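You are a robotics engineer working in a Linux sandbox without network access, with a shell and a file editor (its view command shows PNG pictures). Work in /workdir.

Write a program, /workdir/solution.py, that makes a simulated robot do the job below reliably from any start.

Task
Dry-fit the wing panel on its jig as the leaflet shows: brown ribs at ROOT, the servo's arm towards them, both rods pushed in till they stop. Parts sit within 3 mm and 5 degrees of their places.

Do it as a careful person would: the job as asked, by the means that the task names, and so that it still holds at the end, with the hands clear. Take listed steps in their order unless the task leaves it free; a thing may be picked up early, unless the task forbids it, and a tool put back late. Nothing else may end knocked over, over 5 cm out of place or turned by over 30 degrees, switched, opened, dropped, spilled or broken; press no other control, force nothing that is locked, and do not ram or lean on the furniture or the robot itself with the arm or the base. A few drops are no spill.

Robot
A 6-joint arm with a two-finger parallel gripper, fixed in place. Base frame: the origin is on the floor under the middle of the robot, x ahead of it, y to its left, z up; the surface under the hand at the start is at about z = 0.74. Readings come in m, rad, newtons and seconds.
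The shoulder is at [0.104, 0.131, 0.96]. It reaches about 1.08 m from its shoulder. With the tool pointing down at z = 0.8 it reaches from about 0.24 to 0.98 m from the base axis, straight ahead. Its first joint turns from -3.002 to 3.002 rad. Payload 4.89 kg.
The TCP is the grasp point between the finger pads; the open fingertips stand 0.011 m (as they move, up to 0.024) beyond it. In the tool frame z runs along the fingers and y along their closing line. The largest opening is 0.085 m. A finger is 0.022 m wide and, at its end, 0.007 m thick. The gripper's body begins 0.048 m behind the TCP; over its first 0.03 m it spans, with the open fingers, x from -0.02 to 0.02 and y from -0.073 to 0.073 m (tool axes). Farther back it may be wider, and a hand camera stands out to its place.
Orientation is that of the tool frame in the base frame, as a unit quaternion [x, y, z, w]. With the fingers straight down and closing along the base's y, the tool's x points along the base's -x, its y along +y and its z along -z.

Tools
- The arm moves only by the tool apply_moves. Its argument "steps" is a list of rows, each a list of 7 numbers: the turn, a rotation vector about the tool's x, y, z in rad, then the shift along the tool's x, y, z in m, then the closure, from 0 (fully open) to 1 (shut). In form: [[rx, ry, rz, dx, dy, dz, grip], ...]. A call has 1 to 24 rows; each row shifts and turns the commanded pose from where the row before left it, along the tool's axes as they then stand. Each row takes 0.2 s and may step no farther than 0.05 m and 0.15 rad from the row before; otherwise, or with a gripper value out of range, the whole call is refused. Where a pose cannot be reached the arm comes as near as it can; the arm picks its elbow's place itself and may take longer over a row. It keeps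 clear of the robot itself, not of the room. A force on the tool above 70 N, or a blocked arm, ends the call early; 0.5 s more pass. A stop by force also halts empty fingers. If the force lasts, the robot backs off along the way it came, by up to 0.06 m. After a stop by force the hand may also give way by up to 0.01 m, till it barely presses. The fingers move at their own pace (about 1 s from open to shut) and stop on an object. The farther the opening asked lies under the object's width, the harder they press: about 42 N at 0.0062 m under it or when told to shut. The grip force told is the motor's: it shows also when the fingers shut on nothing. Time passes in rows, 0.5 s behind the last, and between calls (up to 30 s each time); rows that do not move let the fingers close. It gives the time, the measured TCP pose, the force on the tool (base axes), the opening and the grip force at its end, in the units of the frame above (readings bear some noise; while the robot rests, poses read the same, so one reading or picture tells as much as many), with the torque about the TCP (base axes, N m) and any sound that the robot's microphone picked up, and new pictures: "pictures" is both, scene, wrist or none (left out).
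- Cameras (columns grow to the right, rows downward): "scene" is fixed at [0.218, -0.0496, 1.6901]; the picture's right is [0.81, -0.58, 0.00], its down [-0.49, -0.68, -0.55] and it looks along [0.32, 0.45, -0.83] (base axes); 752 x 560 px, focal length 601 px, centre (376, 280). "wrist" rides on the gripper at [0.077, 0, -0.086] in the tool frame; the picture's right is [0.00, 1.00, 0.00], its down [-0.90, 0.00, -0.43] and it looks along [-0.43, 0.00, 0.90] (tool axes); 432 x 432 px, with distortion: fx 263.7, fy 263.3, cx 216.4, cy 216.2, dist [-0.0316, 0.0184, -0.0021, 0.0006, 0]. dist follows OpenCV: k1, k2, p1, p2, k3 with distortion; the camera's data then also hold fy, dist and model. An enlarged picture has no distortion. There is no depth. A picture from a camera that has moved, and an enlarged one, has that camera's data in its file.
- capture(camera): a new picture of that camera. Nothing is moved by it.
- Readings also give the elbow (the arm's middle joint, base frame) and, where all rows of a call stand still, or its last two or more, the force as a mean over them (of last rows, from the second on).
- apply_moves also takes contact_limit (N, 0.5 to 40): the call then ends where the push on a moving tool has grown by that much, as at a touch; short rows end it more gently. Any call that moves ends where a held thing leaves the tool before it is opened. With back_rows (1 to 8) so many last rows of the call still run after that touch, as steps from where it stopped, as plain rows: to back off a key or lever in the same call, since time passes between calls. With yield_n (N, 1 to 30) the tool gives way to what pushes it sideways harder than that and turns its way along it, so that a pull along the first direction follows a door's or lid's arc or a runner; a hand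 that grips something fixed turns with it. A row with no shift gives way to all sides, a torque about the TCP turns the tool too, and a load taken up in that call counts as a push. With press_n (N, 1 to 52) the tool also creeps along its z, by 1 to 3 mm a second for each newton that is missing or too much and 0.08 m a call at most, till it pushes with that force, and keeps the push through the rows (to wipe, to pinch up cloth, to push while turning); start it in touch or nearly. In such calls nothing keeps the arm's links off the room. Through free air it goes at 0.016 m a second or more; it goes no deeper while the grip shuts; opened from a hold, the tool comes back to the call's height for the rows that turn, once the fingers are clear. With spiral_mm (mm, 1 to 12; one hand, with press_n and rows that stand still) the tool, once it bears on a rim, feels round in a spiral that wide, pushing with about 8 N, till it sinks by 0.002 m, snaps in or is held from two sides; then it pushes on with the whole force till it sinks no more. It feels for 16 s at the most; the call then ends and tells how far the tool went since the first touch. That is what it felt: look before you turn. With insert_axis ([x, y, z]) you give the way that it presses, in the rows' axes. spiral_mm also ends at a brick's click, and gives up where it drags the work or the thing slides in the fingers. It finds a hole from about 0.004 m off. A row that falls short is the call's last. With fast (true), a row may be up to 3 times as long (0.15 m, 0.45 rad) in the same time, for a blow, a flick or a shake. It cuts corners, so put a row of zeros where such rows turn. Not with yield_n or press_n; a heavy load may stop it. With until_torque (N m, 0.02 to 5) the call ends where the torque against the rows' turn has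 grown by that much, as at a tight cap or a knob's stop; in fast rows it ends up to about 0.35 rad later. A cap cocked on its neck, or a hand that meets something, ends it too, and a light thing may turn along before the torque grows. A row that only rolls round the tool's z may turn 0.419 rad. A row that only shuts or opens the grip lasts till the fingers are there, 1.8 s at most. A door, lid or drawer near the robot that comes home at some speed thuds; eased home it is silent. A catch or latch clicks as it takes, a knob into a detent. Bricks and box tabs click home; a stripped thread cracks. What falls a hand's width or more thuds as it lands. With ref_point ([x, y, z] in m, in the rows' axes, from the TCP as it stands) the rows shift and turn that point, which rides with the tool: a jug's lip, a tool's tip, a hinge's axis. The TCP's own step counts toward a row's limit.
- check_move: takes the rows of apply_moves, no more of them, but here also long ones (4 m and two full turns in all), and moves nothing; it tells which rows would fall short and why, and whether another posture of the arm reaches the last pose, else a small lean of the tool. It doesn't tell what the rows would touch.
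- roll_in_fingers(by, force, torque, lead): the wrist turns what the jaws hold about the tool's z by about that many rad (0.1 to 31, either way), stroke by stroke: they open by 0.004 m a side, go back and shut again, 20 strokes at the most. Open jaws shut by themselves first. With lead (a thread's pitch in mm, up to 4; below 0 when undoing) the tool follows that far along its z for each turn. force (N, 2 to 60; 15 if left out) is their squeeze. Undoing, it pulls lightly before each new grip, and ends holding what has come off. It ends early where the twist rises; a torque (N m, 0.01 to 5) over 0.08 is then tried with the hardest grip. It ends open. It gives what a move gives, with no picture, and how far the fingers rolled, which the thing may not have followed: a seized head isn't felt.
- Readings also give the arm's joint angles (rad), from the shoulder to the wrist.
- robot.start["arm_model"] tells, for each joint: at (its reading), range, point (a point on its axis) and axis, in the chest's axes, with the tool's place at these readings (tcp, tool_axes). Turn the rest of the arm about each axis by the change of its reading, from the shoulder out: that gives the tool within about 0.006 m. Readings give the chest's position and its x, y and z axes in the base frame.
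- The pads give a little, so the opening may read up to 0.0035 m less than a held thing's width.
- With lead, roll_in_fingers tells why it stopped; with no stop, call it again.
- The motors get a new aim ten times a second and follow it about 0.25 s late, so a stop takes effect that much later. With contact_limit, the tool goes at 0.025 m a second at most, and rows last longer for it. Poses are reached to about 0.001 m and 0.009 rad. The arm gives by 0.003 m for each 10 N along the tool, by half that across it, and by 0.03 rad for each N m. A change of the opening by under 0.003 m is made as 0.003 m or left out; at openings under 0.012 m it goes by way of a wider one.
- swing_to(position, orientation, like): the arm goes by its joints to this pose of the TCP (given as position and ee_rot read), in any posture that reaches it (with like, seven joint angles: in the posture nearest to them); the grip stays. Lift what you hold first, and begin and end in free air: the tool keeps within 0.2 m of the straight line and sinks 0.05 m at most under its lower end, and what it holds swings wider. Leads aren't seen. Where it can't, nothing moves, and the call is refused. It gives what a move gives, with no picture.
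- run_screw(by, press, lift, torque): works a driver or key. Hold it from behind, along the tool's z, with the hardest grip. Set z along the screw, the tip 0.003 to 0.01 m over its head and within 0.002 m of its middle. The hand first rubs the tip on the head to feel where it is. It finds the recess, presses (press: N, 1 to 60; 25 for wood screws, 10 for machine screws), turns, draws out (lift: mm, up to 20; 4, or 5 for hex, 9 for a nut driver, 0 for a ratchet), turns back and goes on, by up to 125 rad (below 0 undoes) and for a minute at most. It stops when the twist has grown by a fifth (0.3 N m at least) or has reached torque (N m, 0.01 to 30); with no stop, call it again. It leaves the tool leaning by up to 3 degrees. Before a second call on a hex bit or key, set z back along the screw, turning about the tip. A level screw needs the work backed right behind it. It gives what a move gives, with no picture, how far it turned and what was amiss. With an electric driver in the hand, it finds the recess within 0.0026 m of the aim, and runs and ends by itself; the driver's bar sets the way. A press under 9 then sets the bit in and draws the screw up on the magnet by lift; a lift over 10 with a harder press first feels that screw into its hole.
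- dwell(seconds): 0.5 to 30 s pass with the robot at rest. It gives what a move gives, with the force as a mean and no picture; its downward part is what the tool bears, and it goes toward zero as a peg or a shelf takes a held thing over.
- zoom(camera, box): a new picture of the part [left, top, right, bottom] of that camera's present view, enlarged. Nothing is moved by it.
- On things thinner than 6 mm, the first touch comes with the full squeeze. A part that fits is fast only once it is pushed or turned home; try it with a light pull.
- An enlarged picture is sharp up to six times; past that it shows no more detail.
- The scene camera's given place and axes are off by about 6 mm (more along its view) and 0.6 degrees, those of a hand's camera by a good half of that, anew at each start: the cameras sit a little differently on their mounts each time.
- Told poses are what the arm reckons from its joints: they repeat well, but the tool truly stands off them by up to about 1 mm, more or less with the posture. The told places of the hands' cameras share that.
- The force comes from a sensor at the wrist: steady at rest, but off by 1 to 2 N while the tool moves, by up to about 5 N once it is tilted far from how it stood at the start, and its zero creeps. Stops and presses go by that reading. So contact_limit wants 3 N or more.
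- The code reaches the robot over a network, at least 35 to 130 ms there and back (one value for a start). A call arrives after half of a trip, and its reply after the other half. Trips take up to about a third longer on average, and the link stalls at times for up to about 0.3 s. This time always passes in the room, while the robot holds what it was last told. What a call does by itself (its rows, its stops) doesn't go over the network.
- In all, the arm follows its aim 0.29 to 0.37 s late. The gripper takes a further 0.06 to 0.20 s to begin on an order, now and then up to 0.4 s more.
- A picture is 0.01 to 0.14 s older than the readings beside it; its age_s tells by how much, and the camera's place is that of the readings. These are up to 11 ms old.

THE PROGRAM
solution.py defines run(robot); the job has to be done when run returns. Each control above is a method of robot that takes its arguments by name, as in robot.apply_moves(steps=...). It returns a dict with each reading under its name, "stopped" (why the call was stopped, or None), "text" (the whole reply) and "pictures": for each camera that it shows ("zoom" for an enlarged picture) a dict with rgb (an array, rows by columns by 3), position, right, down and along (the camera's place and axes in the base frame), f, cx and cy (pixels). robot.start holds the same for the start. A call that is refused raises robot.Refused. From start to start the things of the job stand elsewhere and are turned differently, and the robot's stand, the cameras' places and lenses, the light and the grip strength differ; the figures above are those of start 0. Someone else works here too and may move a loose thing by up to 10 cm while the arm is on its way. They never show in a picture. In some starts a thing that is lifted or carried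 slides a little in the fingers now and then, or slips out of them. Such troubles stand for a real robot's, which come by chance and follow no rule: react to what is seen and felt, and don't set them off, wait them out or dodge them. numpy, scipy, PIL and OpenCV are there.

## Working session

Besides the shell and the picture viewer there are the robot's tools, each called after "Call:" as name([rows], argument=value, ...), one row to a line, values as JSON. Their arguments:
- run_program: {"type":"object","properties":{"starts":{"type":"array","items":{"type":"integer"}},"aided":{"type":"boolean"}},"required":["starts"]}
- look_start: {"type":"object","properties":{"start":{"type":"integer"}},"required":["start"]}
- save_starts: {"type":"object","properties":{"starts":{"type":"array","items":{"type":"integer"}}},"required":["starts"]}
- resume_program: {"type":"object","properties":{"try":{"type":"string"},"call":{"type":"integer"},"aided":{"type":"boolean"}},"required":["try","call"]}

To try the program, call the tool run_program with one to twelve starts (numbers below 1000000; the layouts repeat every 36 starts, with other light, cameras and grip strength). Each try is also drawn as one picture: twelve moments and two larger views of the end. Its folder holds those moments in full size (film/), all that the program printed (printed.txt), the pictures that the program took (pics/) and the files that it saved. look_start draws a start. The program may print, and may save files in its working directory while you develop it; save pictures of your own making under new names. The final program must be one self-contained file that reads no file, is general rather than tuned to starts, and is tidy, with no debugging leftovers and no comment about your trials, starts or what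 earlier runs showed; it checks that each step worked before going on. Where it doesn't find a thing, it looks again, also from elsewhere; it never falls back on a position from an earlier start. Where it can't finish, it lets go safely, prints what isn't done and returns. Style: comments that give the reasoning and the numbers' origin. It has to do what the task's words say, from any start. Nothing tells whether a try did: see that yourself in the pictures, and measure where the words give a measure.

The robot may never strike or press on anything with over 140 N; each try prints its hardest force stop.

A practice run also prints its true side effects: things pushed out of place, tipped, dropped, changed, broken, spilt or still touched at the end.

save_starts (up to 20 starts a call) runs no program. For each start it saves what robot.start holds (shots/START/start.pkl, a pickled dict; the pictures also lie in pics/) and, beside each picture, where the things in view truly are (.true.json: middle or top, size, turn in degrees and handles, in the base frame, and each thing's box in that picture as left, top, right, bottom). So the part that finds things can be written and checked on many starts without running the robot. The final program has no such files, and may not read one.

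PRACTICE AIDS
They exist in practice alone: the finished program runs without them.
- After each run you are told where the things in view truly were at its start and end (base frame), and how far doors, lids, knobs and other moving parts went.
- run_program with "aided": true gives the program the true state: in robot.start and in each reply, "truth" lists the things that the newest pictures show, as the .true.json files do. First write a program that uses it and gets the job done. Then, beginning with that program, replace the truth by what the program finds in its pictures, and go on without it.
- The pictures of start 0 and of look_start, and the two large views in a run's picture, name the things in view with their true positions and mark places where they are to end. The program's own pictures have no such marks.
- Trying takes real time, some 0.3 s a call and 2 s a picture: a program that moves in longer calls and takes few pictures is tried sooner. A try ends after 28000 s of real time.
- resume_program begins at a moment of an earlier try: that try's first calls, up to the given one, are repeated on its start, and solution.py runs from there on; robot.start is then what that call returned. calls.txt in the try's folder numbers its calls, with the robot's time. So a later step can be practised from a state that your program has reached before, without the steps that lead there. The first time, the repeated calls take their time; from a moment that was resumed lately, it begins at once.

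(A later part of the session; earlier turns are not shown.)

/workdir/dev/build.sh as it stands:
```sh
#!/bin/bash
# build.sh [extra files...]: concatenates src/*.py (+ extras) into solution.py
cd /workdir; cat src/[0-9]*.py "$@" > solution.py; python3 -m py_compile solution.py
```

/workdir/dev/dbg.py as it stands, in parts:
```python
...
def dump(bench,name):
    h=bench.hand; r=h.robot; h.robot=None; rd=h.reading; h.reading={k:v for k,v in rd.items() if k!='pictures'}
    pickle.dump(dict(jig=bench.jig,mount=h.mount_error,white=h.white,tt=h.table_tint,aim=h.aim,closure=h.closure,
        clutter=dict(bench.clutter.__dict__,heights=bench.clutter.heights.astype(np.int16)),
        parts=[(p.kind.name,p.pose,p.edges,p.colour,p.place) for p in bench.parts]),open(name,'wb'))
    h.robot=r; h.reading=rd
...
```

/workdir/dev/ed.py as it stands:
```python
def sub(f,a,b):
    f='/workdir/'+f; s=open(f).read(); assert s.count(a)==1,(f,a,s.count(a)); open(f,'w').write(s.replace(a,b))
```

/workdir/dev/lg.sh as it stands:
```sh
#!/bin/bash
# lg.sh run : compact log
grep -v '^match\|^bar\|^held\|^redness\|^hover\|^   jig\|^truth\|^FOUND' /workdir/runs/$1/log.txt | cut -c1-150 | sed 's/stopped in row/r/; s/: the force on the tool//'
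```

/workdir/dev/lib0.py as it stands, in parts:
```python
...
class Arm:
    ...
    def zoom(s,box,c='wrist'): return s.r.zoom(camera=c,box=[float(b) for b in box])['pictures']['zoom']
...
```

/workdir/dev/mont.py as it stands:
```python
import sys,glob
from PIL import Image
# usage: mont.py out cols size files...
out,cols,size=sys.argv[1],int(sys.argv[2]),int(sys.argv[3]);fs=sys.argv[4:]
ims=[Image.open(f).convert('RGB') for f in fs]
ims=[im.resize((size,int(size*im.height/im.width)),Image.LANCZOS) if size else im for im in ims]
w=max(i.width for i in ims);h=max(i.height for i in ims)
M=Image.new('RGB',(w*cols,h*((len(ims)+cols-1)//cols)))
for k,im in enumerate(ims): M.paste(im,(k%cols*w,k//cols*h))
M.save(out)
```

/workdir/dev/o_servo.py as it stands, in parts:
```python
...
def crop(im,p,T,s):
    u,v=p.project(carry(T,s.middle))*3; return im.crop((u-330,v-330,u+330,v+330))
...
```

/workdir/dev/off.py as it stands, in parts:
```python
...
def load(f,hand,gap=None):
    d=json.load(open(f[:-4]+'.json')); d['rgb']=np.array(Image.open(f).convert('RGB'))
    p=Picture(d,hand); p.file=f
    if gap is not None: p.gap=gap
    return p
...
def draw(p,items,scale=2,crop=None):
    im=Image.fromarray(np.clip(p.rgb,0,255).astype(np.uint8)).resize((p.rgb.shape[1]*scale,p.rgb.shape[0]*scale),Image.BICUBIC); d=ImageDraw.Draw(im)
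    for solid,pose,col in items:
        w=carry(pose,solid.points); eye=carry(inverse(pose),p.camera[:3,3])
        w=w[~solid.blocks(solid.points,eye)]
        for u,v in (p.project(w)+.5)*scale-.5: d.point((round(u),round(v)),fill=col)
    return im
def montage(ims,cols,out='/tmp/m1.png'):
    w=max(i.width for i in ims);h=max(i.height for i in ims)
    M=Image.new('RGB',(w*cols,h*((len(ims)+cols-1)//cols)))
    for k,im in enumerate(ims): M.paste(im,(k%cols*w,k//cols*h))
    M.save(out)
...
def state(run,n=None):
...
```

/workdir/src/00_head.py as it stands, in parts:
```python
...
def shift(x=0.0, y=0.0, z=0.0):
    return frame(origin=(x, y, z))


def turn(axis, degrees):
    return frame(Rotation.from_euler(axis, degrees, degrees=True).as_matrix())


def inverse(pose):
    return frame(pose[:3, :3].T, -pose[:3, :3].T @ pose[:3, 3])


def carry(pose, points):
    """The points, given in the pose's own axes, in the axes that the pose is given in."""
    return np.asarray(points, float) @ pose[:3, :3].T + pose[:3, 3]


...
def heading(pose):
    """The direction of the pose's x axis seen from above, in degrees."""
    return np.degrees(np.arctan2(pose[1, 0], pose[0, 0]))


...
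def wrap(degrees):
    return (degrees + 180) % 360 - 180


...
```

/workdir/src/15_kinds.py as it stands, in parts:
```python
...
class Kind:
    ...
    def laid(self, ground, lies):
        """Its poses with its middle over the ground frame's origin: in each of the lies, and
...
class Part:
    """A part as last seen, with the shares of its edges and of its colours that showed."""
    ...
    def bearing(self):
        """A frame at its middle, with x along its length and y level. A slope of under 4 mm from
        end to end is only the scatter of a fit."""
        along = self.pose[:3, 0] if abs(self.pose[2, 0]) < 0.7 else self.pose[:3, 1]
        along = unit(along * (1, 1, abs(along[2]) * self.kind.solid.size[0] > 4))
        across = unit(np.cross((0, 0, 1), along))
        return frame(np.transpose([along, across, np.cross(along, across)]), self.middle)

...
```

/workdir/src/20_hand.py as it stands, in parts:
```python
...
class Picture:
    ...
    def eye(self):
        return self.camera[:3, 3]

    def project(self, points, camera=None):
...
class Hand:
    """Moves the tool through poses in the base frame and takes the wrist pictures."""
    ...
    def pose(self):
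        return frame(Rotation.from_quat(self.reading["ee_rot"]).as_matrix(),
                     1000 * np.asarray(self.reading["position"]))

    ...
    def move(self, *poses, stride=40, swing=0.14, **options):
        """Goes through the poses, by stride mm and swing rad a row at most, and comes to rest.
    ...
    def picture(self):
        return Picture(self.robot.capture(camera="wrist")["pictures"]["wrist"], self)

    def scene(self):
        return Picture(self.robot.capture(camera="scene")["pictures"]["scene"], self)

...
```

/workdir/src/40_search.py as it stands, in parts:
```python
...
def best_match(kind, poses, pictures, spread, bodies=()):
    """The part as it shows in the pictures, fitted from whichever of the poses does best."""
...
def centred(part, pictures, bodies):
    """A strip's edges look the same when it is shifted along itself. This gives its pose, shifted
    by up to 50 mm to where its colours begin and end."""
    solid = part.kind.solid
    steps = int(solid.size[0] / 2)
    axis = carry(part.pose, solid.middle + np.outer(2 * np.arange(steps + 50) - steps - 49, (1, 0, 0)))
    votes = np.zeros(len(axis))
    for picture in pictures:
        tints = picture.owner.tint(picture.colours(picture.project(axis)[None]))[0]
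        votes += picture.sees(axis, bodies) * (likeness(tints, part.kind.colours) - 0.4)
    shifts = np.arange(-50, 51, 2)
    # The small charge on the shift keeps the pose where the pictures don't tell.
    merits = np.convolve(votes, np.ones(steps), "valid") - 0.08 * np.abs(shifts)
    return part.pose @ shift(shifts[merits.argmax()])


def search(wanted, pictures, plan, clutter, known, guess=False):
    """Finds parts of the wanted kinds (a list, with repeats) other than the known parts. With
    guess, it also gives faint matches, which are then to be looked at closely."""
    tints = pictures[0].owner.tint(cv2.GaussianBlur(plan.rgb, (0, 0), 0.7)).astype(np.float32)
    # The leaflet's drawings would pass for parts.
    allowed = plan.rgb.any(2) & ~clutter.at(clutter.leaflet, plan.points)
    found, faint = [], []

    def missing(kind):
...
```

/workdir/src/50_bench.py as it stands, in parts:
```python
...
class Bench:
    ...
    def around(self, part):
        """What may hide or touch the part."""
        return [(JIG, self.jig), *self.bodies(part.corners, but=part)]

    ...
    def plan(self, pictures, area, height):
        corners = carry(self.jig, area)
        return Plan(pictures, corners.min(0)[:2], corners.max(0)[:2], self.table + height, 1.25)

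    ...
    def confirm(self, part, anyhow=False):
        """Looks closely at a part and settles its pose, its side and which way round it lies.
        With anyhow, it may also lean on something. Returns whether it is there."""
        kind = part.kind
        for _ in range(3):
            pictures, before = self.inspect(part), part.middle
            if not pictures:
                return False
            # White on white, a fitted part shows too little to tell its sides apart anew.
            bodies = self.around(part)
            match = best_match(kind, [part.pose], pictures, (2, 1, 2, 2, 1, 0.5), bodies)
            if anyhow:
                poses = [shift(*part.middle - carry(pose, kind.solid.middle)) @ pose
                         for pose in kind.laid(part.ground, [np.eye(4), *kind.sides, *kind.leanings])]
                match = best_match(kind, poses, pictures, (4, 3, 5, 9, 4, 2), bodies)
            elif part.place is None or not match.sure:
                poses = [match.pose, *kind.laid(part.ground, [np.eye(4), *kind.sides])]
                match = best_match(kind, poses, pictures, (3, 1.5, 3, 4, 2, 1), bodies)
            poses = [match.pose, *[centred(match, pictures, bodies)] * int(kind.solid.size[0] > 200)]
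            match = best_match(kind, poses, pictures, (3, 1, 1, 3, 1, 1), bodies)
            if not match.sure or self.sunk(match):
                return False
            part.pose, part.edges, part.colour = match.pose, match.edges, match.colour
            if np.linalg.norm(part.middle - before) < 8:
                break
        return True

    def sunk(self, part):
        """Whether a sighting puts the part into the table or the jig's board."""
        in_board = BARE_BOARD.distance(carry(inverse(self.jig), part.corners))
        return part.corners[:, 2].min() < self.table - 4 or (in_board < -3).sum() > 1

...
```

```bash
cd /workdir; dev/lg.sh 025_start42 | awk '/===== tip/,/===== black/' ; sed -n '/^52[5-9] /p;/^53[0-5] /p' runs/025_start42/moves.txt | cut -c1-170; dev/lg.sh 025_start37 | awk '/===== brown/,/===== tip/' | grep -v '^plan\|^grip' | cut -c1-130 | head -90
```

```text
===== tip plate 476 642.28
seen 482 [ -6.4 291.4   8.4] h0 tilt 0 0.61 0.7807669 mis 137.4 TRUE tip plat [0.52 0.87 0.35] yaw -90.0 tilt 0
plan [567.98 671.13 795.52   0.     0.    -0.03] 0.44 16.03 4.03
grip None 4.10 4.03 32.70 [ 0.6 -0.2  0.3] [ 0.21 -0.59 -1.01]
down r 22 0.21
seen 512 [  0.9 154.3  17.7] h0 tilt 0 0.55 0.6926398 mis 0.5 TRUE tip plat [ 0.3  -0.1   0.89] yaw -90.0 tilt 0
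===== top spar 512 677.07
seen 519 [  69.7 -355.9   -2.9] h0 tilt 5 0.64 0.95207226 mis 506.7 TRUE top spar [0.12 0.23 0.08] yaw 0.0 tilt 0
plan [563.88  23.76 771.86   0.     0.     0.  ] 3.69 18.03 6.03
grip None 6.00 6.03 35.70 [ 0.8 -0.1  0.1] [ 0.64 -0.   -0.97]
MISHAP the arm was stopped on its way (r 14 passed its limit at 79 N (the readings are from after the stop); the c
try [693.49 382.67 742.1 ] 0.87 0.9783876
seen 550 [118.3   4.5 -14.8] h93 tilt 6 0.60 0.8867508 mis 158.8 TRUE top spar [ 0.09 -0.11  0.45] yaw 93.0 tilt 90
plan [696.69 352.26 764.6    3.83   4.04  92.5 ] 16.27 13 6.03
grip None 6.00 6.03 35.40 [ 1.4 -0.3  2.2] [-0.06 -0.26  0.57]
down r 14 -0.25
seen 573 [-32.1  -5.2  24. ] h89 tilt 2 0.59 0.8711978 mis 0.5 TRUE top spar [0.43 0.36 0.41] yaw 90.0 tilt 90
===== top spar 573 743.51
seen 579 [ 225.2 -412.8  -15.2] h2 tilt 0 0.56 0.85486007 mis 558.2 TRUE top spar [-0.31  0.34  0.54] yaw 2.0 tilt 0
plan [719.36 -36.17 764.59   0.     0.     2.02] 4.73 18.03 6.03
grip None 6.00 6.03 35.20 [ 0.2 -0.2  0.4] [ 0.19 -0.31 -0.16]
down r 14 0.38
seen 604 [28.4 -4.3 18.4] h89 tilt 3 0.61 0.8964244 mis 1.0 TRUE top spar [0.   0.57 1.14] yaw 90.0 tilt 0
===== black rod 604 795.16
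526 apply_moves 2 {} t=868.5 [564.3  24.3 771.2] gap 6.0 F [ 0.8 -0.1  0.1] T [0.08 0.1  0.05] 
527 apply_moves 8 {'contact_limit': 10} t=870.9 [564.3  24.2 790.8] gap 6.0 F [ 0.5  0.1 -0.7] T [-0.01  0.07 -0.02] 
528 apply_moves 17 {} t=875.2 [544.7 185.9 832.7] gap 47.6 F [ -1.  -12.3   1.6] T [-0.98 -0.15 -2.85] stopped in row 14: the force on the tool passed its limit at 79 N (
529 apply_moves 9 {} t=876.8 [494.7 221.9 861.6] gap 0.0 F [ 1.3 -0.6 -0.1] T [ 0.11  0.17 -0.04] stopped in row 4: the held thing left the tool; the commanded pose is no
530 apply_moves 2 {} t=878.0 [494.7 221.9 861.6] gap 0.0 F [ 1.3 -0.6 -0.3] T [ 0.1   0.16 -0.05] 
531 apply_moves 2 {} t=880.4 [494.7 221.9 861.6] gap 84.8 F [ 1.2 -0.6 -0.3] T [ 0.1   0.15 -0.04] 
532 apply_moves 24 {} t=886.0 [ 659.2    9.1 1082.8] gap 84.8 F [ 0.5 -0.3 -0.4] T [ 0.05  0.04 -0.01] 
533 apply_moves 2 {} t=887.2 [ 659.1    9.4 1082.9] gap 84.8 F [ 0.3 -0.2 -0.2] T [ 0.04  0.02 -0.01] 
===== brown rib 258 317.58
seen 263 [ -5.2 262.5   4.1] h0 tilt 0 0.50 0.92622447 mis 416.6 TRUE root rib [-0.14 -0.48  0.11] yaw -90.0 tilt 0
down r 22 0.17
seen 291 [   0.7 -153.8   13.3] h0 tilt 0 0.46 0.9423733 mis 1.2 TRUE root rib [-0.37 -0.22  0.84] yaw -90.0 tilt 0
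===== brown rib 291 360.76
seen 297 [ -4.6 378.5   4.2] h0 tilt 0 0.55 0.96715325 mis 488.5 TRUE root rib [-0.33 -0.46  0.07] yaw -90.0 tilt 0
down r 22 -0.20
seen 323 [   0.2 -110.1   13.8] h0 tilt 0 0.46 0.9190963 mis 0.3 TRUE root rib [0.34 0.12 0.33] yaw -90.0 tilt 0
===== pale rib 323 403.55
seen 329 [  3.5 233.5   3.7] h0 tilt 1 0.27 0.8035613 mis 299.6 TRUE pale rib [-8.96 -0.48  0.53] yaw -90.0 tilt 0
down r 7  14.91
down r 8  13.97
down r 8  13.65
down r 9  13.46
down r 11 12.02
down r 12 11.17
MISHAP the pale rib will not go into its place
seen 406 [-164.3    0.2   -4.7] h90 tilt 1 0.25 0.8226627 mis 240.4 TRUE pale rib [-0.82 -9.68  1.02] yaw 0.0 tilt 0
down r 8  14.31
down r 8  14.29
down r 9  14.29
down r 9  14.10
down r 9  14.14
down r 8  14.21
MISHAP the pale rib will not go into its place
seen 469 [-164.3   -0.6   -3.9] h90 tilt 2 0.24 0.82319164 mis 240.6 TRUE pale rib [ 0.16 -9.87  0.23] yaw 0.0 tilt 0
down r 6  16.18
down r 7  16.00
down r 7  15.56
down r 8  14.35
down r 7  14.26
down r 9  13.62
MISHAP the pale rib will not go into its place
seen 534 [-164.9    0.4   -3.8] h90 tilt 2 0.23 0.82329476 mis 241.2 TRUE pale rib [-0.31 -9.86  0.1 ] yaw 0.0 tilt 0
down r 5  16.59
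down r 6  16.24
down r 7  15.79
down r 8  14.46
down r 9  12.91
down r 10 12.44
MISHAP the pale rib will not go into its place
seen 605 [-164.4   -0.5   -4. ] h89 tilt 1 0.25 0.83082724 mis 240.1 TRUE pale rib [ 0.2  -8.    0.33] yaw 0.0 tilt 0
down r 9  13.23
down r 9  13.25
down r 10 12.76
down r 11 12.68
down r 10 12.08
down r 11 12.14
MISHAP the pale rib will not go into its place
seen 680 [-164.1   -1.4   -4.2] h90 tilt 1 0.25 0.8253684 mis 240.3 TRUE pale rib [-0.07 -8.02  0.49] yaw 0.0 tilt 0
down r 10 13.31
down r 10 12.76
down r 11 11.89
down r 11 11.75
down r 10 11.98
down r 10 11.78
MISHAP the pale rib will not go into its place
seen 751 [-164.2   -7.7   -3.5] h90 tilt 0 0.52 0.9368756 mis 240.7 TRUE pale rib [ 0.06  0.29 -0.22] yaw 0.0 tilt 0
down r 21 0.39
seen 773 [  0.9 -66.   14.2] h0 tilt 0 0.43 0.9018892 mis 0.4 TRUE pale rib [-0.27  0.04 -0.01] yaw -90.0 tilt 0
===== pale rib 773 953.61
seen 779 [ -4.8 320.6   4.3] h0 tilt 0 0.51 0.92364025 mis 342.7 TRUE pale rib [-0.33 -0.58 -0.08] yaw -90.0 tilt 0
down r 16 6.97
press 5.73
down r 17 5.51
press 5.21
down r 17 5.14
press 1.26
seen 827 [  0.3 -21.5  14. ] h0 tilt 0 0.45 0.90357447 mis 0.8 TRUE pale rib [ 0.45 -0.48  0.18] yaw -90.0 tilt 0
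===== pale rib 827 1023.10
seen 833 [ -4.8 349.4   4.7] h0 tilt 0 0.54 0.9370415 mis 327.5 TRUE pale rib [-0.28 -0.4  -0.42] yaw -90.0 tilt 0
down r 5  16.32
down r 21 0.68
seen 869 [ 1.3 22.1 14. ] h0 tilt 0 0.45 0.9221372 mis 0.8 TRUE pale rib [-0.4  -0.09  0.24] yaw -90.0 tilt 0
===== pale rib 869 1072.25
seen 874 [ -4.8 407.5   3.9] h0 tilt 0 0.51 0.940045 mis 341.6 TRUE pale rib [-0.09 -0.48  0.39] yaw -90.0 tilt 0
down r 8  13.72
down r 22 -0.02
seen 910 [ 0.8 66.  14.1] h0 tilt 0 0.40 0.95975435 mis 0.3 TRUE pale rib [-0.71  0.03  0.1 ] yaw -90.0 tilt 0
===== pale rib 910 1125.73
seen 916 [ -4.6 436.6   4.1] h0 tilt 0 0.52 0.9248563 mis 326.7 TRUE pale rib [-0.19 -0.56  0.17] yaw -90.0 tilt 0
down r 21 0.02
seen 946 [  1.  110.2  14.3] h0 tilt 0 0.40 0.9516479 mis 0.7 TRUE pale rib [-0.8  -0.17 -0.11] yaw -90.0 tilt 0
===== tip plate 946 1170.06
```

```bash
cd /workdir; cat > /tmp/a.py <<'E'
import sys; sys.path.insert(0,'dev')
from off import *
ims=[]
j=state('025_start42',604); k=j.K['black rod']
tr=j.bench.jig@shift(142.5,-104.6,6)@turn('z',90)@shift(*-k.solid.middle)
for p in j.pics(605,608): ims.append(draw(p,[(k.solid,tr,'red')],2).resize((600,600)))
j=state('025_start37',1052); k=j.K['black rod']
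tr=j.bench.jig@shift(141.5,-105.3,6)@turn('z',90)@shift(*-k.solid.middle)
for p in j.pics(1053,1056): ims.append(draw(p,[(k.solid,tr,'red')],2).resize((600,600)))
for r in ('025_start53','025_start38'):
    im=Image.open(f'runs/{r}/plan.png'); ims.append(im.crop((0,240,im.width,840)).resize((600,330)))
montage(ims,3)
E
python3 /tmp/a.py
```

```text
(no output)
```

View /tmp/m1.png

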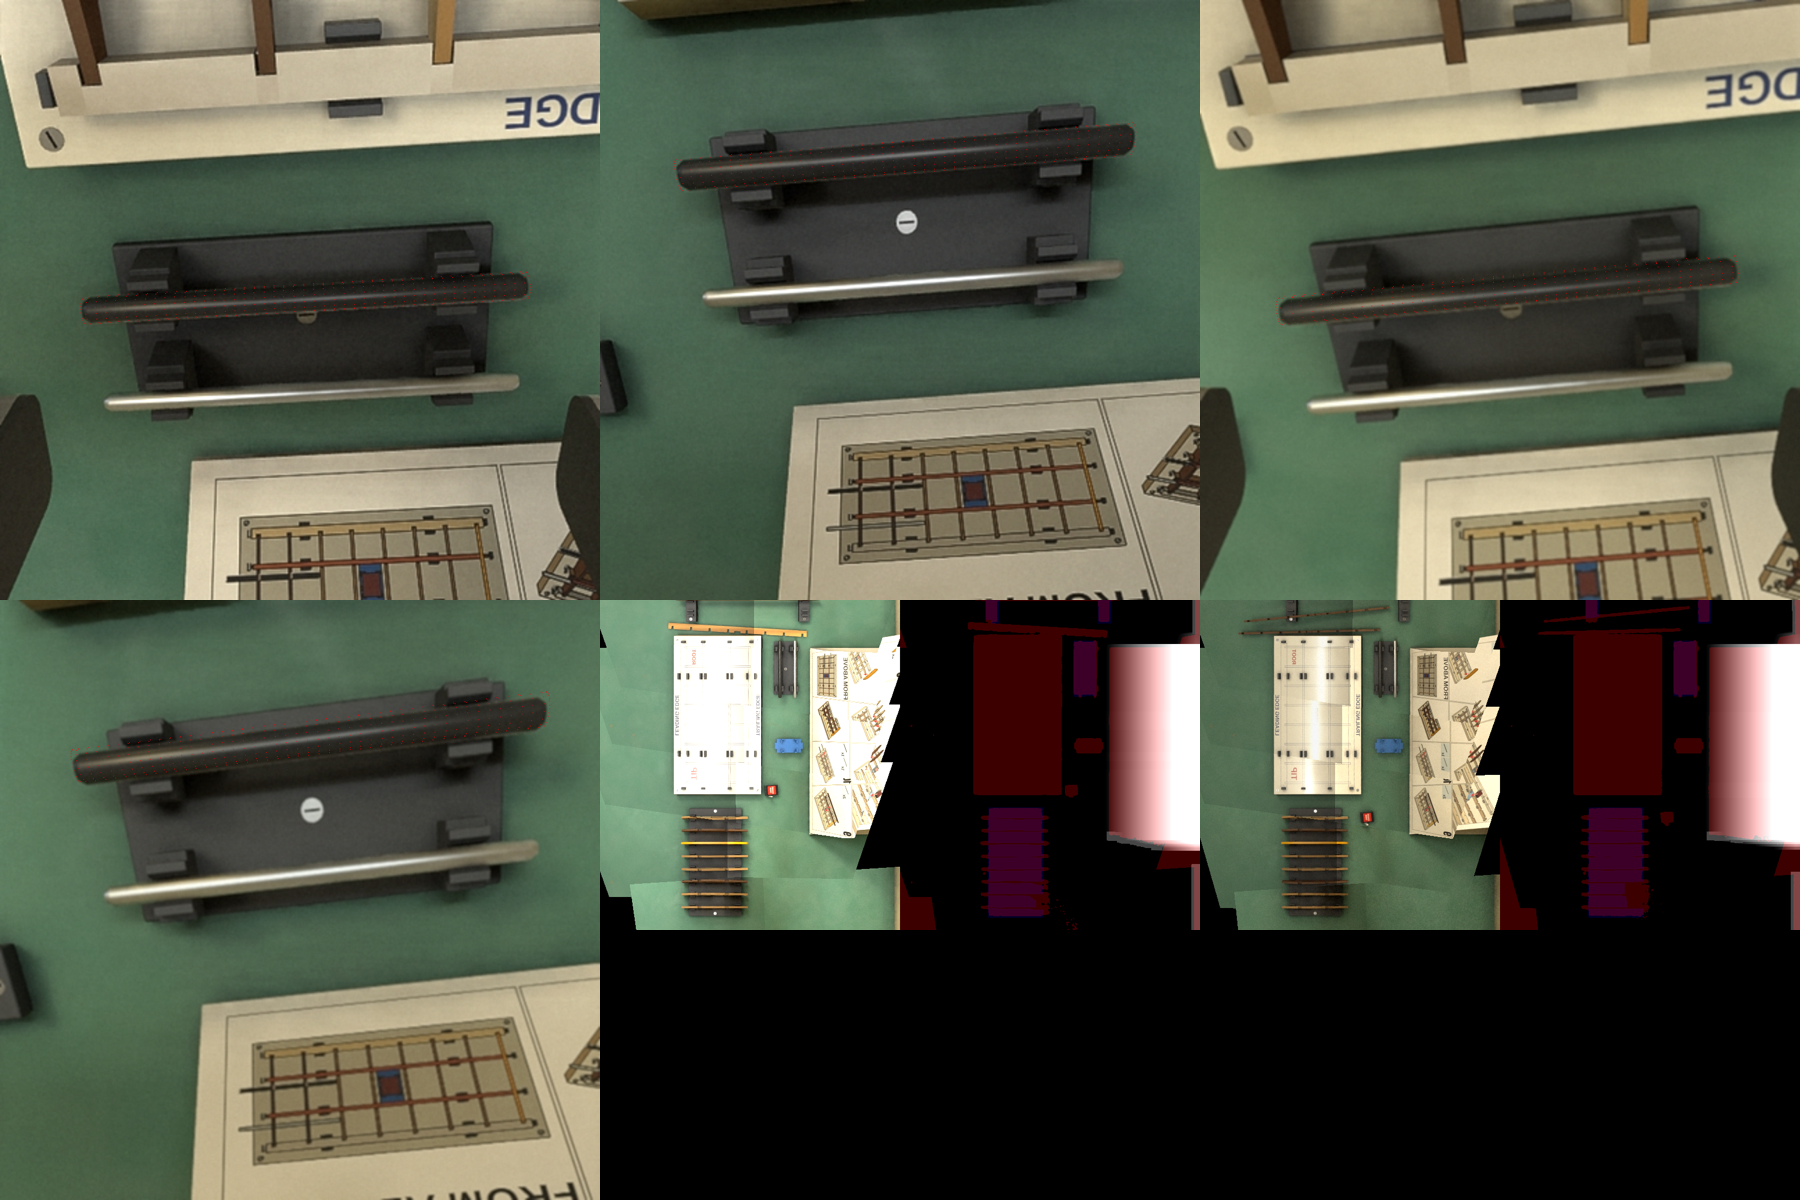

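```bash
cd /workdir; dev/lg.sh 025_start42 | awk '/===== black/,0' | sed -n 5,16p; sed -n '/^64[0-9] /p' runs/025_start42/moves.txt | cut -c1-160; cat > dev/t_scene.py <<'E'
def run(robot):
    h=Hand(robot); h.closure=1
    h.picture()
    h.move(shift(z=40)@h.aim)
    p=h.scene()
    u=p.project(h.pose[:3,3]+(80,0,-30)); print(u)
    robot.zoom(camera='scene',box=[float(u[0]-140),float(u[1]-105),float(u[0]+140),float(u[1]+105)])
E
dev/build.sh dev/dbg.py dev/t_scene.py
```

```text
MISHAP the black rod is not between the fingers
try [758.26 100.79 779.22] 0.55 0.97209954
try [525.08 102.19 769.29] 0.44 0.9417695
seen 643 [ -55.  -278.6   -7.2] h90 tilt 7 0.36 0.9625193 mis 145.6 TRUE root rib [ 55.67 124.81  21.35] yaw -90.0 tilt 0
plan [519.32 124.19 771.34   0.     0.   -89.53] 7.19 20.04 8.04
MISHAP the fingers met something on their way down to the black rod
seen 654 [ -54.9 -278.8   -6.9] h90 tilt 7 0.38 0.965176 mis 145.8 TRUE root rib [ 55.62 124.95  21.  ] yaw -90.0 tilt 0
plan [519.38  78.05 771.69   0.     0.    89.55] 7.11 20.04 8.04
MISHAP the fingers met something on their way down to the black rod
seen 665 [ -54.9 -278.6   -6.7] h89 tilt 8 0.38 0.962579 mis 145.6 TRUE root rib [ 55.64 124.77  20.86] yaw -90.0 tilt 0
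plan [519.38 124.23 771.82  -0.    -0.   -89.56] 10.99 20.04 8.04
MISHAP the fingers met something on their way down to the black rod
640 apply_moves 9 {} t=1059.6 [497.4 101.  850.3] gap 85.2 F [ 0.9 -0.1  0.2] T [ 0.04  0.1  -0.02] 
642 apply_moves 9 {} t=1062.4 [618.1 101.1 873.1] gap 85.2 F [ 0.4 -0.5  0. ] T [ 0.08  0.05 -0.02] 
644 apply_moves 2 {} t=1065.7 [618.1 101.1 873.2] gap 20.4 F [ 0.3 -0.3 -0.2] T [ 0.04  0.04 -0.02] 
645 apply_moves 17 {} t=1069.9 [519.4 124.2 816.2] gap 20.4 F [ 0.7 -0.1  0.7] T [ 0.02  0.1  -0.03] 
647 apply_moves 7 {'contact_limit': 5} t=1072.3 [518.5 124.8 789.2] gap 20.4 F [ 0.9 -0.5  0.3] T [ 0.09  0.1  -0.03] 
648 apply_moves 13 {'contact_limit': 4} t=1074.4 [519.  124.8 782.3] gap 20.4 F [ 0.6 -0.1  0.5] T [ 0.03  0.09 -0.01] stopped in row 7: the force on the tool c
649 apply_moves 6 {} t=1076.4 [518.9 124.9 849.3] gap 20.4 F [ 0.3 -0.2 -0.3] T [ 0.04  0.05 -0.04] 
```

Call:
resume_program(try="025_start42", call=527)

```text
start 42: the program ran to its end; ended at 873 s after 4 calls; force stops 0; side effects: wing top is still touched; picture: runs/026_start42/film.png
truly, at the start (base frame, m): tip plate middle [0.569, 0.672, 0.766], turned -90.0 degrees; pale rib middle [0.569, 0.817, 0.762], turned -90.0 degrees; pale rib middle [0.569, 0.788, 0.762], turned -90.0 degrees; pale rib middle [0.569, 0.73, 0.762], turned -90.0 degrees; pale rib middle [0.569, 0.701, 0.762], turned -90.0 degrees; pale rib middle [0.569, 0.614, 0.762], turned -90.0 degrees; root rib middle [0.569, 0.759, 0.762], turned -90.0 degrees; root rib middle [0.569, 0.643, 0.762], turned -90.0 degrees; slotted spar middle [0.644, 0.172, 0.747], turned 1.0 degrees; slotted spar middle [0.64, 0.129, 0.759], turned -1.0 degrees; leading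 edge strip middle [0.644, 0.086, 0.76], turned 0.0 degrees; trailing edge strip middle [0.644, 0.055, 0.758], turned 0.0 degrees; top spar middle [0.644, 0.024, 0.755], turned 0.0 degrees; top spar middle [0.799, -0.033, 0.743], turned 2.0 degrees; wing joiner rod middle [0.717, 0.275, 0.764], turned -90.0 degrees; locating rod middle [0.751, 0.275, 0.763], turned -90.0 degrees
truly, at the end (base frame, m): tip plate middle [0.576, 0.534, 0.776], turned -90.0 degrees; pale rib middle [0.575, 0.49, 0.772], turned -90.0 degrees; pale rib middle [0.576, 0.447, 0.772], turned -90.0 degrees; pale rib middle [0.575, 0.402, 0.772], turned -90.0 degrees; slotted spar middle [0.603, 0.38, 0.765], turned 90.0 degrees; trailing edge strip middle [0.652, 0.38, 0.764], turned -90.0 degrees; top spar middle [0.644, 0.023, 0.815], turned 0.0 degrees; top spar middle [0.799, -0.033, 0.743], turned 2.0 degrees; wing joiner rod middle [0.717, 0.275, 0.764], turned -90.0 degrees; locating rod middle [0.751, 0.275, 0.763], turned -90.0 degrees; standard servo middle [0.674, -0.135, 0.763], turned -86.0 degrees; standard servo middle [0.68, -0.197, 0.763], turned -97.0 degrees; standard servo middle [0.674, -0.259, 0.763], turned -81.0 degrees; receiver battery middle [0.747, -0.22, 0.754], turned -96.0 degrees
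[502.12 359.04]
```

```bash
cd /workdir; sed -i '/h.move/d' dev/t_scene.py; dev/build.sh dev/dbg.py dev/t_scene.py
```

```text
(no output)
```

Call:
resume_program(try="025_start42", call=528)

```text
start 42: the program ran to its end; ended at 876 s after 3 calls; force stops 1, the hardest at 79 N; side effects: wing top is still touched; picture: runs/027_start42/film.png
truly, at the start (base frame, m): tip plate middle [0.569, 0.672, 0.766], turned -90.0 degrees; pale rib middle [0.569, 0.817, 0.762], turned -90.0 degrees; pale rib middle [0.569, 0.788, 0.762], turned -90.0 degrees; pale rib middle [0.569, 0.73, 0.762], turned -90.0 degrees; pale rib middle [0.569, 0.701, 0.762], turned -90.0 degrees; pale rib middle [0.569, 0.614, 0.762], turned -90.0 degrees; root rib middle [0.569, 0.759, 0.762], turned -90.0 degrees; root rib middle [0.569, 0.643, 0.762], turned -90.0 degrees; slotted spar middle [0.644, 0.172, 0.747], turned 1.0 degrees; slotted spar middle [0.64, 0.129, 0.759], turned -1.0 degrees; leading edge strip middle [0.644, 0.086, 0.76], turned 0.0 degrees; trailing edge strip middle [0.644, 0.055, 0.758], turned 0.0 degrees; top spar middle [0.644, 0.024, 0.755], turned 0.0 degrees; top spar middle [0.799, -0.033, 0.743], turned 2.0 degrees; wing joiner rod middle [0.717, 0.275, 0.764], turned -90.0 degrees; locating rod middle [0.751, 0.275, 0.763], turned -90.0 degrees
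truly, at the end (base frame, m): pale rib middle [0.575, 0.402, 0.772], turned -90.0 degrees; pale rib middle [0.576, 0.358, 0.772], turned -90.0 degrees; pale rib middle [0.576, 0.314, 0.772], turned -90.0 degrees; root rib middle [0.575, 0.27, 0.772], turned -90.0 degrees; root rib middle [0.576, 0.226, 0.772], turned -90.0 degrees; slotted spar middle [0.543, 0.38, 0.765], turned 90.0 degrees; slotted spar middle [0.603, 0.38, 0.765], turned 90.0 degrees; leading edge strip middle [0.498, 0.38, 0.766], turned -90.0 degrees; trailing edge strip middle [0.652, 0.38, 0.764], turned -90.0 degrees; top spar middle [0.633, 0.165, 0.798], turned -11.0 degrees; top spar middle [0.799, -0.033, 0.743], turned 2.0 degrees; wing joiner rod middle [0.717, 0.275, 0.764], turned -90.0 degrees; locating rod middle [0.751, 0.275, 0.763], turned -90.0 degrees; servo mount middle [0.573, 0.38, 0.772], turned -90.0 degrees; flat wing servo middle [0.573, 0.378, 0.784], turned -90.0 degrees; standard servo middle [0.674, -0.135, 0.763], turned -86.0 degrees
[402.62 293.49]
```

```bash
cd /workdir; python3 dev/mont.py /tmp/m1.png 3 620 $(ls runs/027_start42/pics/*.png | tail -3)
```

```text
(no output)
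```

View /tmp/m1.png

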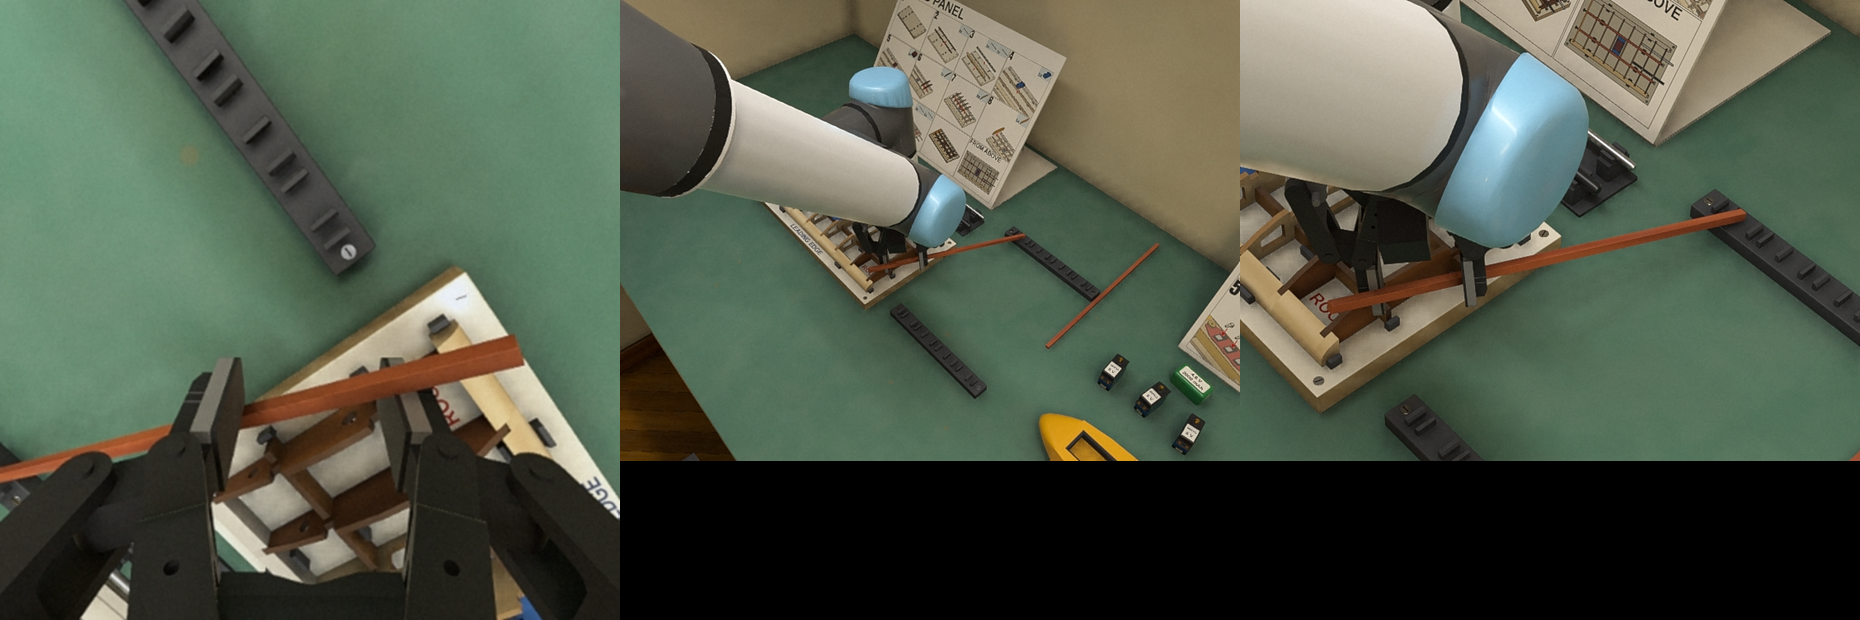

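```bash
cd /workdir; dev/build.sh dev/dbg.py dev/t_run.py; cat > dev/mk_bench.py <<'E'
import sys; sys.path.insert(0,'dev')
from off import *
import re
out=[]
for run in sys.argv[1:]:
    j=state(run); K=j.K; jig=j.bench.jig
    L=open(j.dir+'/log.txt').read().split('\n'); last=None
    for l in L:
        if l.startswith('====='): kind=' '.join(l.split()[1:-2]); sn=int(l.split()[-2])
        if l.startswith('seen'):
            n=int(l.split()[1]); a=re.findall(r'\[([^\]]*)\]',l); mid=np.array(a[0].split(),float); h=int(re.findall(r' h(-?\d+)',l)[0]); tilt=int(re.findall(r'tilt (\d+)',l)[0])
            e=float(l.split('tilt ')[1].split()[1]); mis=float(l.split('mis ')[1].split()[0])
            t=np.array(a[1].split(),float) if len(a)>1 else np.zeros(3)
            if last is not None and np.linalg.norm(mid-last)<3: continue
            last=mid
            calls=[c for c in sorted(j.files) if n-8<c<=n and 'zoom' in j.files[c]]
            # the last two vantages
            groups=[]
            for c in calls:
                if groups and c==groups[-1][-1]+1: groups[-1].append(c)
                else: groups.append([c])
            out.append(dict(run=run,sn=sn,kind=kind,calls=sum(groups[-2:],[]),mid=carry(jig,mid),h=h,tilt=tilt,e=e,mis=mis,t=t))
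pickle.dump(out,open('/tmp/bench.pk','wb')); print(len(out))
for o in out:
    if np.linalg.norm(o['t'])>3 and 'servo' not in o['kind'] or o['e']<0.3: print(o)
E
python3 dev/mk_bench.py 025_start42 025_start37 025_start53 025_start38 023_start42 023_start36 023_start53 | cut -c1-260
```

```text
160
{'run': '025_start42', 'sn': 604, 'kind': 'black rod', 'calls': [606, 608], 'mid': array([714.6 , 274.51, 768.65]), 'h': 87, 'tilt': 4, 'e': 0.3, 'mis': 161.4, 't': array([ 2.38,  0.49, -4.7 ])}
{'run': '025_start42', 'sn': 604, 'kind': 'black rod', 'calls': [641, 643], 'mid': array([519.29, 101.2 , 750.67]), 'h': 90, 'tilt': 7, 'e': 0.36, 'mis': 145.6, 't': array([ 55.67, 124.81,  21.35])}
{'run': '025_start37', 'sn': 228, 'kind': 'servo', 'calls': [231, 233], 'mid': array([781.53, 300.77, 752.38]), 'h': -26, 'tilt': 0, 'e': 0.23, 'mis': 179.7, 't': array([-162.49,   91.25,    9.65])}
{'run': '025_start37', 'sn': 228, 'kind': 'servo', 'calls': [256, 258], 'mid': array([623.85, 128.97, 783.6 ]), 'h': -89, 'tilt': 0, 'e': 0.28, 'mis': 0.8, 't': array([ -0.81,   1.03, -11.56])}
{'run': '025_start37', 'sn': 323, 'kind': 'pale rib', 'calls': [326, 328, 329], 'mid': array([627.92, 363.48, 761.46]), 'h': 0, 'tilt': 1, 'e': 0.27, 'mis': 299.6, 't': array([-8.96, -0.48,  0.53])}
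{'run': '025_start37', 'sn': 323, 'kind': 'pale rib', 'calls': [403, 405, 406], 'mid': array([460.86, 129.66, 752.99]), 'h': 90, 'tilt': 1, 'e': 0.25, 'mis': 240.4, 't': array([-0.82, -9.68,  1.02])}
{'run': '025_start37', 'sn': 1052, 'kind': 'black rod', 'calls': [1054, 1056], 'mid': array([765.48,  24.92, 768.72]), 'h': 87, 'tilt': 5, 'e': 0.27, 'mis': 161.3, 't': array([ 1.54,  0.1 , -4.71])}
{'run': '025_start37', 'sn': 1142, 'kind': 'steel rod', 'calls': [1145, 1147], 'mid': array([843.72, 335.96, 742.41]), 'h': 90, 'tilt': 3, 'e': 0.23, 'mis': 338.3, 't': array([  94.28, -145.97,  130.6 ])}
{'run': '025_start37', 'sn': 1142, 'kind': 'steel rod', 'calls': [1160, 1162], 'mid': array([844.62, 335.26, 745.91]), 'h': 90, 'tilt': 6, 'e': 0.4, 'mis': 337.6, 't': array([  93.34, -145.25,  127.13])}
{'run': '025_start38', 'sn': 165, 'kind': 'trailing edge strip', 'calls': [192, 193, 195, 196], 'mid': array([652.34, 380.5 , 763.68]), 'h': 89, 'tilt': 0, 'e': 0.28, 'mis': 0.1, 't': array([-0.33, -0.49,  0.31])}
{'run': '025_start38', 'sn': 229, 'kind': 'servo', 'calls': [255, 257], 'mid': array([761.66, 673.59, 752.21]), 'h': 81, 'tilt': 1, 'e': 0.24, 'mis': 322.6, 't': array([-192.63,   -2.64,   13.76])}
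{'run': '023_start53', 'sn': 256, 'kind': 'trailing edge strip', 'calls': [316, 317, 319, 320], 'mid': array([482.41, 330.41, 758.22]), 'h': 89, 'tilt': 1, 'e': 0.3, 'mis': 170.4, 't': array([15.63, -0.43,  7.8 ])}
{'run': '023_start53', 'sn': 256, 'kind': 'trailing edge strip', 'calls': [323, 324, 326, 327], 'mid': array([482.11, 326.51, 761.32]), 'h': -90, 'tilt': 91, 'e': 0.29, 'mis': inf, 't': array([15.88,  3.46,  4.69])}
{'run': '023_start53', 'sn': 256, 'kind': 'trailing edge strip', 'calls': [330, 331, 333, 334], 'mid': array([482.1 , 324.81, 756.31]), 'h': -90, 'tilt': 0, 'e': 0.27, 'mis': 334.1, 't': array([15.88,  5.22,  9.65])}
{'run': '023_start53', 'sn': 256, 'kind': 'trailing edge strip', 'calls': [337, 338, 340, 341], 'mid': array([482.1 , 318.01, 756.4 ]), 'h': -90, 'tilt': 0, 'e': 0.27, 'mis': 340.9, 't': array([15.88, 12.  ,  9.62])}
{'run': '023_start53', 'sn': 256, 'kind': 'trailing edge strip', 'calls': [365, 366, 368, 369], 'mid': array([481.99, 314.51, 756.6 ]), 'h': -90, 'tilt': 0, 'e': 0.28, 'mis': 344.4, 't': array([16.02, 15.49,  9.42])}
{'run': '023_start53', 'sn': 256, 'kind': 'trailing edge strip', 'calls': [379, 380, 382, 383], 'mid': array([482.09, 317.71, 756.5 ]), 'h': -90, 'tilt': 0, 'e': 0.28, 'mis': 341.2, 't': array([15.91, 12.26,  9.45])}
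{'run': '023_start53', 'sn': 256, 'kind': 'trailing edge strip', 'calls': [441, 442, 444, 445], 'mid': array([482.51, 330.51, 758.22]), 'h': 89, 'tilt': 2, 'e': 0.29, 'mis': 170.2, 't': array([15.46, -0.51,  7.74])}
{'run': '023_start53', 'sn': 256, 'kind': 'trailing edge strip', 'calls': [476, 477, 479, 480], 'mid': array([482.51, 326.31, 760.71]), 'h': -90, 'tilt': 88, 'e': 0.27, 'mis': inf, 't': array([15.47,  3.65,  5.31])}
{'run': '023_start53', 'sn': 256, 'kind': 'trailing edge strip', 'calls': [483, 484, 486, 487], 'mid': array([481.62, 330.9 , 762.92]), 'h': -90, 'tilt': 97, 'e': 0.21, 'mis': inf, 't': array([16.35, -0.93,  3.07])}
```

```bash
cd /workdir; cat > /tmp/e.py <<'E'
import sys; sys.path.insert(0,'dev')
from ed import sub
s=open('src/50_bench.py').read()
a=s.index("            # White on white, a fitted part shows too little")
b=s.index("            if not match.sure or self.sunk(match):")
s=s[:a]+"            match = identify(part, pictures, self.around(part), anyhow)\n"+s[b:]
s=s.replace('''        kind = part.kind
        for _ in range(3):
            pictures, before''','''        for _ in range(3):
            pictures, before''')
open('src/50_bench.py','w').write(s)
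sub('src/40_search.py','''def search(wanted''','''def identify(part, pictures, bodies, anyhow):
    """The best match near the part's pose: on any of its sides, and either way round. With
    anyhow, it may also lean on something."""
    kind = part.kind
    match = best_match(kind, [part.pose], pictures, (2, 1, 2, 2, 1, 0.5), bodies)
    if anyhow:
        poses = [shift(*part.middle - carry(pose, kind.solid.middle)) @ pose
                 for pose in kind.laid(part.ground, [np.eye(4), *kind.sides, *kind.leanings])]
        match = best_match(kind, poses, pictures, (4, 3, 5, 9, 4, 2), bodies)
    elif part.place is None or not match.sure:
        poses = [match.pose, *kind.laid(part.ground, [np.eye(4), *kind.sides])]
        match = best_match(kind, poses, pictures, (3, 1.5, 3, 4, 2, 1), bodies)
    poses = [match.pose, *[centred(match, pictures, bodies)] * int(kind.solid.size[0] > 200)]
    return best_match(kind, poses, pictures, (3, 1, 1, 3, 1, 1), bodies)


def search(wanted''')
E
python3 /tmp/e.py; dev/build.sh dev/dbg.py dev/t_run.py; cat > dev/o_bench.py <<'E'
import sys; sys.path.insert(0,'dev')
from off import *
import os; 
from multiprocessing import Pool
B=pickle.load(open('/tmp/bench.pk','rb'))
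def false(o): return np.linalg.norm(o['t'])>14 and 'servo' not in o['kind']
def setup(o):
    j=state(o['run'],o['sn']); k=j.K[o['kind']]; pics=[j.pic(c) for c in o['calls']]
    mid=o['mid']+(o['t'] if np.linalg.norm(o['t'])<11 and 'servo' not in o['kind'] else 0); h=90 if k.rod and abs(abs(o['h'])-90)<5 else o['h']
    ref=shift(*mid)@turn('z',h)@shift(*-k.solid.middle)
    part=Part(k,ref,.5,.9)
    j.bench.parts=[p for p in j.bench.parts if not (p.kind is k and p.place is None and np.linalg.norm(p.middle-mid)<20)]
    return j,k,pics,ref,part,j.bench.around(part)
def one(i):
    cv2.setNumThreads(1)
    o=B[i]; j,k,pics,ref,part,bodies=setup(o); rng=np.random.default_rng(i); res=[]
    r=best_match(k,[ref],pics,(1,1,1,1,1,.5),bodies)
    for t in range(2):
        u=rng.uniform(-1,1,5); L=k.solid.size[0]
        p=shift(*r.middle)@turn('z',heading(r.bearing)+u[3]*(0.5+400/L if L>100 else 6))@shift(u[0]*(12 if L>100 else 3),2.5*u[1],6*u[2])@turn('z',180*(u[4]>0.3))@shift(*-k.solid.middle)
        t0=time.time(); m=identify(Part(k,p,.5,.9),pics,bodies,False); dt=time.time()-t0
        d=(m.middle-r.middle)@r.bearing[:3,:3]; a=wrap(heading(m.bearing)-heading(r.bearing)); a=min(abs(a),abs(wrap(a+180))) if k.symmetric else abs(a)
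        ok=np.abs(d).max()<2 and a<4 and (m.upright or k.rod or k.name=='top spar')
        res.append((ok,dt))
        if not ok: print(i,o['run'],o['kind'],o['calls'][-1],'ref %.2f/%.2f'%(r.edges,r.colour),'got %.2f/%.2f'%(m.edges,m.colour),d.round(1),round(a),m.upright,flush=True)
    return res
if __name__=='__main__':
    idx=[i for i,o in enumerate(B) if not false(o) and o['tilt']<10 and (o['mis']>20) and (len(sys.argv)<2 or sys.argv[1] in o['kind'])]
    with Pool(2) as P: R=sum(P.map(one,idx,1),[])
    print(len(R),np.mean([r[0] for r in R]),np.mean([r[1] for r in R]))
E
export OMP_NUM_THREADS=1 OPENBLAS_NUM_THREADS=1; time python3 dev/o_bench.py
```

```text
4 025_start42 leading edge strip 128 ref 0.52/0.98 got 0.43/0.91 [ 2.4 -0.1  1.5] 180 False
16 025_start42 pale rib 323 ref 0.59/0.92 got 0.23/0.70 [-13.2   0.    1.2] 0 True
20 025_start42 pale rib 379 ref 0.56/0.94 got 0.25/0.87 [-4.7  0.1  0.9] 179 True
22 025_start42 pale rib 411 ref 0.58/0.94 got 0.29/0.78 [12.2  0.1 -0.9] 0 True
31 025_start42 top spar 579 ref 0.56/0.85 got 0.52/0.86 [-14.7   0.3   0.3] 0 True
51 025_start37 pale rib 329 ref 0.52/0.92 got 0.27/0.80 [ 9.8 -0.  -0.8] 0 True
49 025_start37 brown rib 297 ref 0.55/0.97 got 0.24/0.75 [-7.3  0.   0.8] 0 True
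53 025_start37 pale rib 751 ref 0.52/0.94 got 0.20/0.71 [-11.6  -0.    1.2] 0 True
52 025_start37 pale rib 406 ref 0.52/0.94 got 0.23/0.81 [11.1  0.1 -1. ] 0 True
61 025_start37 pale rib 916 ref 0.52/0.92 got 0.22/0.76 [11.  -0.1 -0.2] 0 True
59 025_start37 pale rib 874 ref 0.51/0.94 got 0.23/0.84 [-5.2  0.2 -0.2] 180 True
69 025_start37 black rod 1056 ref 0.40/0.95 got 0.22/0.80 [10.  -0.2  1.5] 0 True
91 025_start38 leading edge strip 132 ref 0.50/0.98 got 0.41/0.92 [ 1.8 -0.1  1.3] 180 False
103 023_start42 leading edge strip 136 ref 0.52/0.97 got 0.34/0.88 [-4.1 -0.2  1.4] 180 False
111 023_start42 brown rib 264 ref 0.58/0.97 got 0.37/0.90 [-4.7 -0.1  0.5] 180 True
113 023_start42 brown rib 396 ref 0.63/0.90 got 0.27/0.80 [10.9  0.  -1.2] 0 True
115 023_start42 brown rib 483 ref 0.58/0.93 got 0.27/0.74 [-6.6 -0.   0.6] 0 True
119 023_start42 pale rib 554 ref 0.55/0.89 got 0.25/0.80 [10.2  0.2 -1. ] 0 True
124 023_start42 pale rib 729 ref 0.59/0.93 got 0.32/0.85 [ 5.5 -0.  -0.2] 0 True
124 023_start42 pale rib 729 ref 0.59/0.93 got 0.29/0.79 [10.5  0.1 -0.5] 0 True
126 023_start36 slotted spar 61 ref 0.55/0.91 got 0.38/0.90 [-12.8   0.   -0.1] 0 True
132 023_start36 leading edge strip 282 ref 0.50/0.98 got 0.38/0.93 [-0.1 -0.2  1.2] 180 False
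131 023_start36 leading edge strip 194 ref 0.51/0.99 got 0.40/0.97 [ 0.2  0.5 -0.9] 0 False
139 023_start36 servo 403 ref 0.29/0.88 got 0.23/0.36 [-0.2  0.1 -5.2] 180 False
156 0.8461538461538461 0.8456492836658771
real	1m25.665s
user	2m41.723s
sys	0m2.999s
```

```bash
cd /workdir; cat > /tmp/e.py <<'E'
s=open('src/40_search.py').read()
a=s.index("def identify(")
b=s.index("def search(wanted")
s=s[:a]+'''def identify(part, pictures, bodies, anyhow):
    """The best match near the part's pose: on any of its sides, and either way round. With
    anyhow, it may also lean on something."""
    kind = part.kind
    match = best_match(kind, [part.pose], pictures, (2, 1.5, 3, 2, 1.5, 0.5 + 200 / kind.solid.size[0]), bodies)
    # White on white, a fitted part shows too little to tell its sides apart anew.
    rounds = 0 if part.place is not None and match.sure else 3
    for round_ in range(rounds):
        last = match
        middle = Part(kind, centred(match, pictures, bodies), 0, 0)
        poses = kind.laid(middle.ground, [np.eye(4), *kind.sides, *kind.leanings * anyhow])
        if anyhow:                      # what it rests on isn't known
            poses = [shift(*middle.middle - carry(pose, kind.solid.middle)) @ pose for pose in poses]
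        spread = (4, 3, 5, 9, 4, 2) if anyhow and round_ == 0 else (3, 1.5, 3, 4, 2, 1)
        match = best_match(kind, [match.pose, *poses], pictures, spread, bodies)
        if np.abs(match.corners - last.corners).max() < 2 or match.score < 0.05:
            break
    return best_match(kind, [match.pose], pictures, (2, 1, 1, 3, 1, 1), bodies)


'''+s[b:]
s=s.replace('''    """A strip's edges look the same when it is shifted along itself. This gives its pose, shifted
    by up to 50 mm to where its colours begin and end."""
    solid = part.kind.solid
''','''    """A long part's edges look the same when it is shifted along itself. This gives its pose,
    shifted by up to 50 mm to where its colours begin and end."""
    solid = part.kind.solid
    if solid.size[0] < 100:
        return part.pose
''')
open('src/40_search.py','w').write(s)
E
python3 /tmp/e.py; dev/build.sh dev/dbg.py dev/t_run.py; export OMP_NUM_THREADS=1 OPENBLAS_NUM_THREADS=1; time python3 dev/o_bench.py
```

```text
31 025_start42 top spar 579 ref 0.56/0.85 got 0.44/0.86 [-16.6   0.   -0.1] 0 True
126 023_start36 slotted spar 61 ref 0.55/0.91 got 0.38/0.89 [-14.3   0.   -0.1] 0 True
156 0.9871794871794872 1.1848985017874303
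real	1m51.226s
user	3m32.539s
sys	0m3.645s
```

```bash
cd /workdir; cat > /tmp/a.py <<'E'
import sys; sys.path.insert(0,'dev')
from o_bench import *
ims=[]
for i in (31,126):
    o=B[i]; j,k,pics,ref,part,bodies=setup(o)
    r=best_match(k,[ref],pics,(1,1,1,1,1,.5),bodies)
    for d in (-14,0,14):
        print(i,d,(inverse(r.pose)@centred(Part(k,r.pose@shift(d),0,0),pics,bodies))[0,3], best_match(k,[r.pose@shift(d)],pics,(1,1,1,1,1,.5),bodies).edges)
    ims+=[draw(p,[(k.solid,r.pose,'red')],1) for p in pics]
montage(ims,4)
E
python3 /tmp/a.py
```

```text
31 -14 -2.0 0.4342592908320457
31 0 -2.0 0.5557152728600431
31 14 -2.0 0.4343134028126804
126 -14 1.9999999999998863 0.3828477765974831
126 0 1.9999999999998863 0.5448068424626277
126 14 2.0 0.38156314323886337
```

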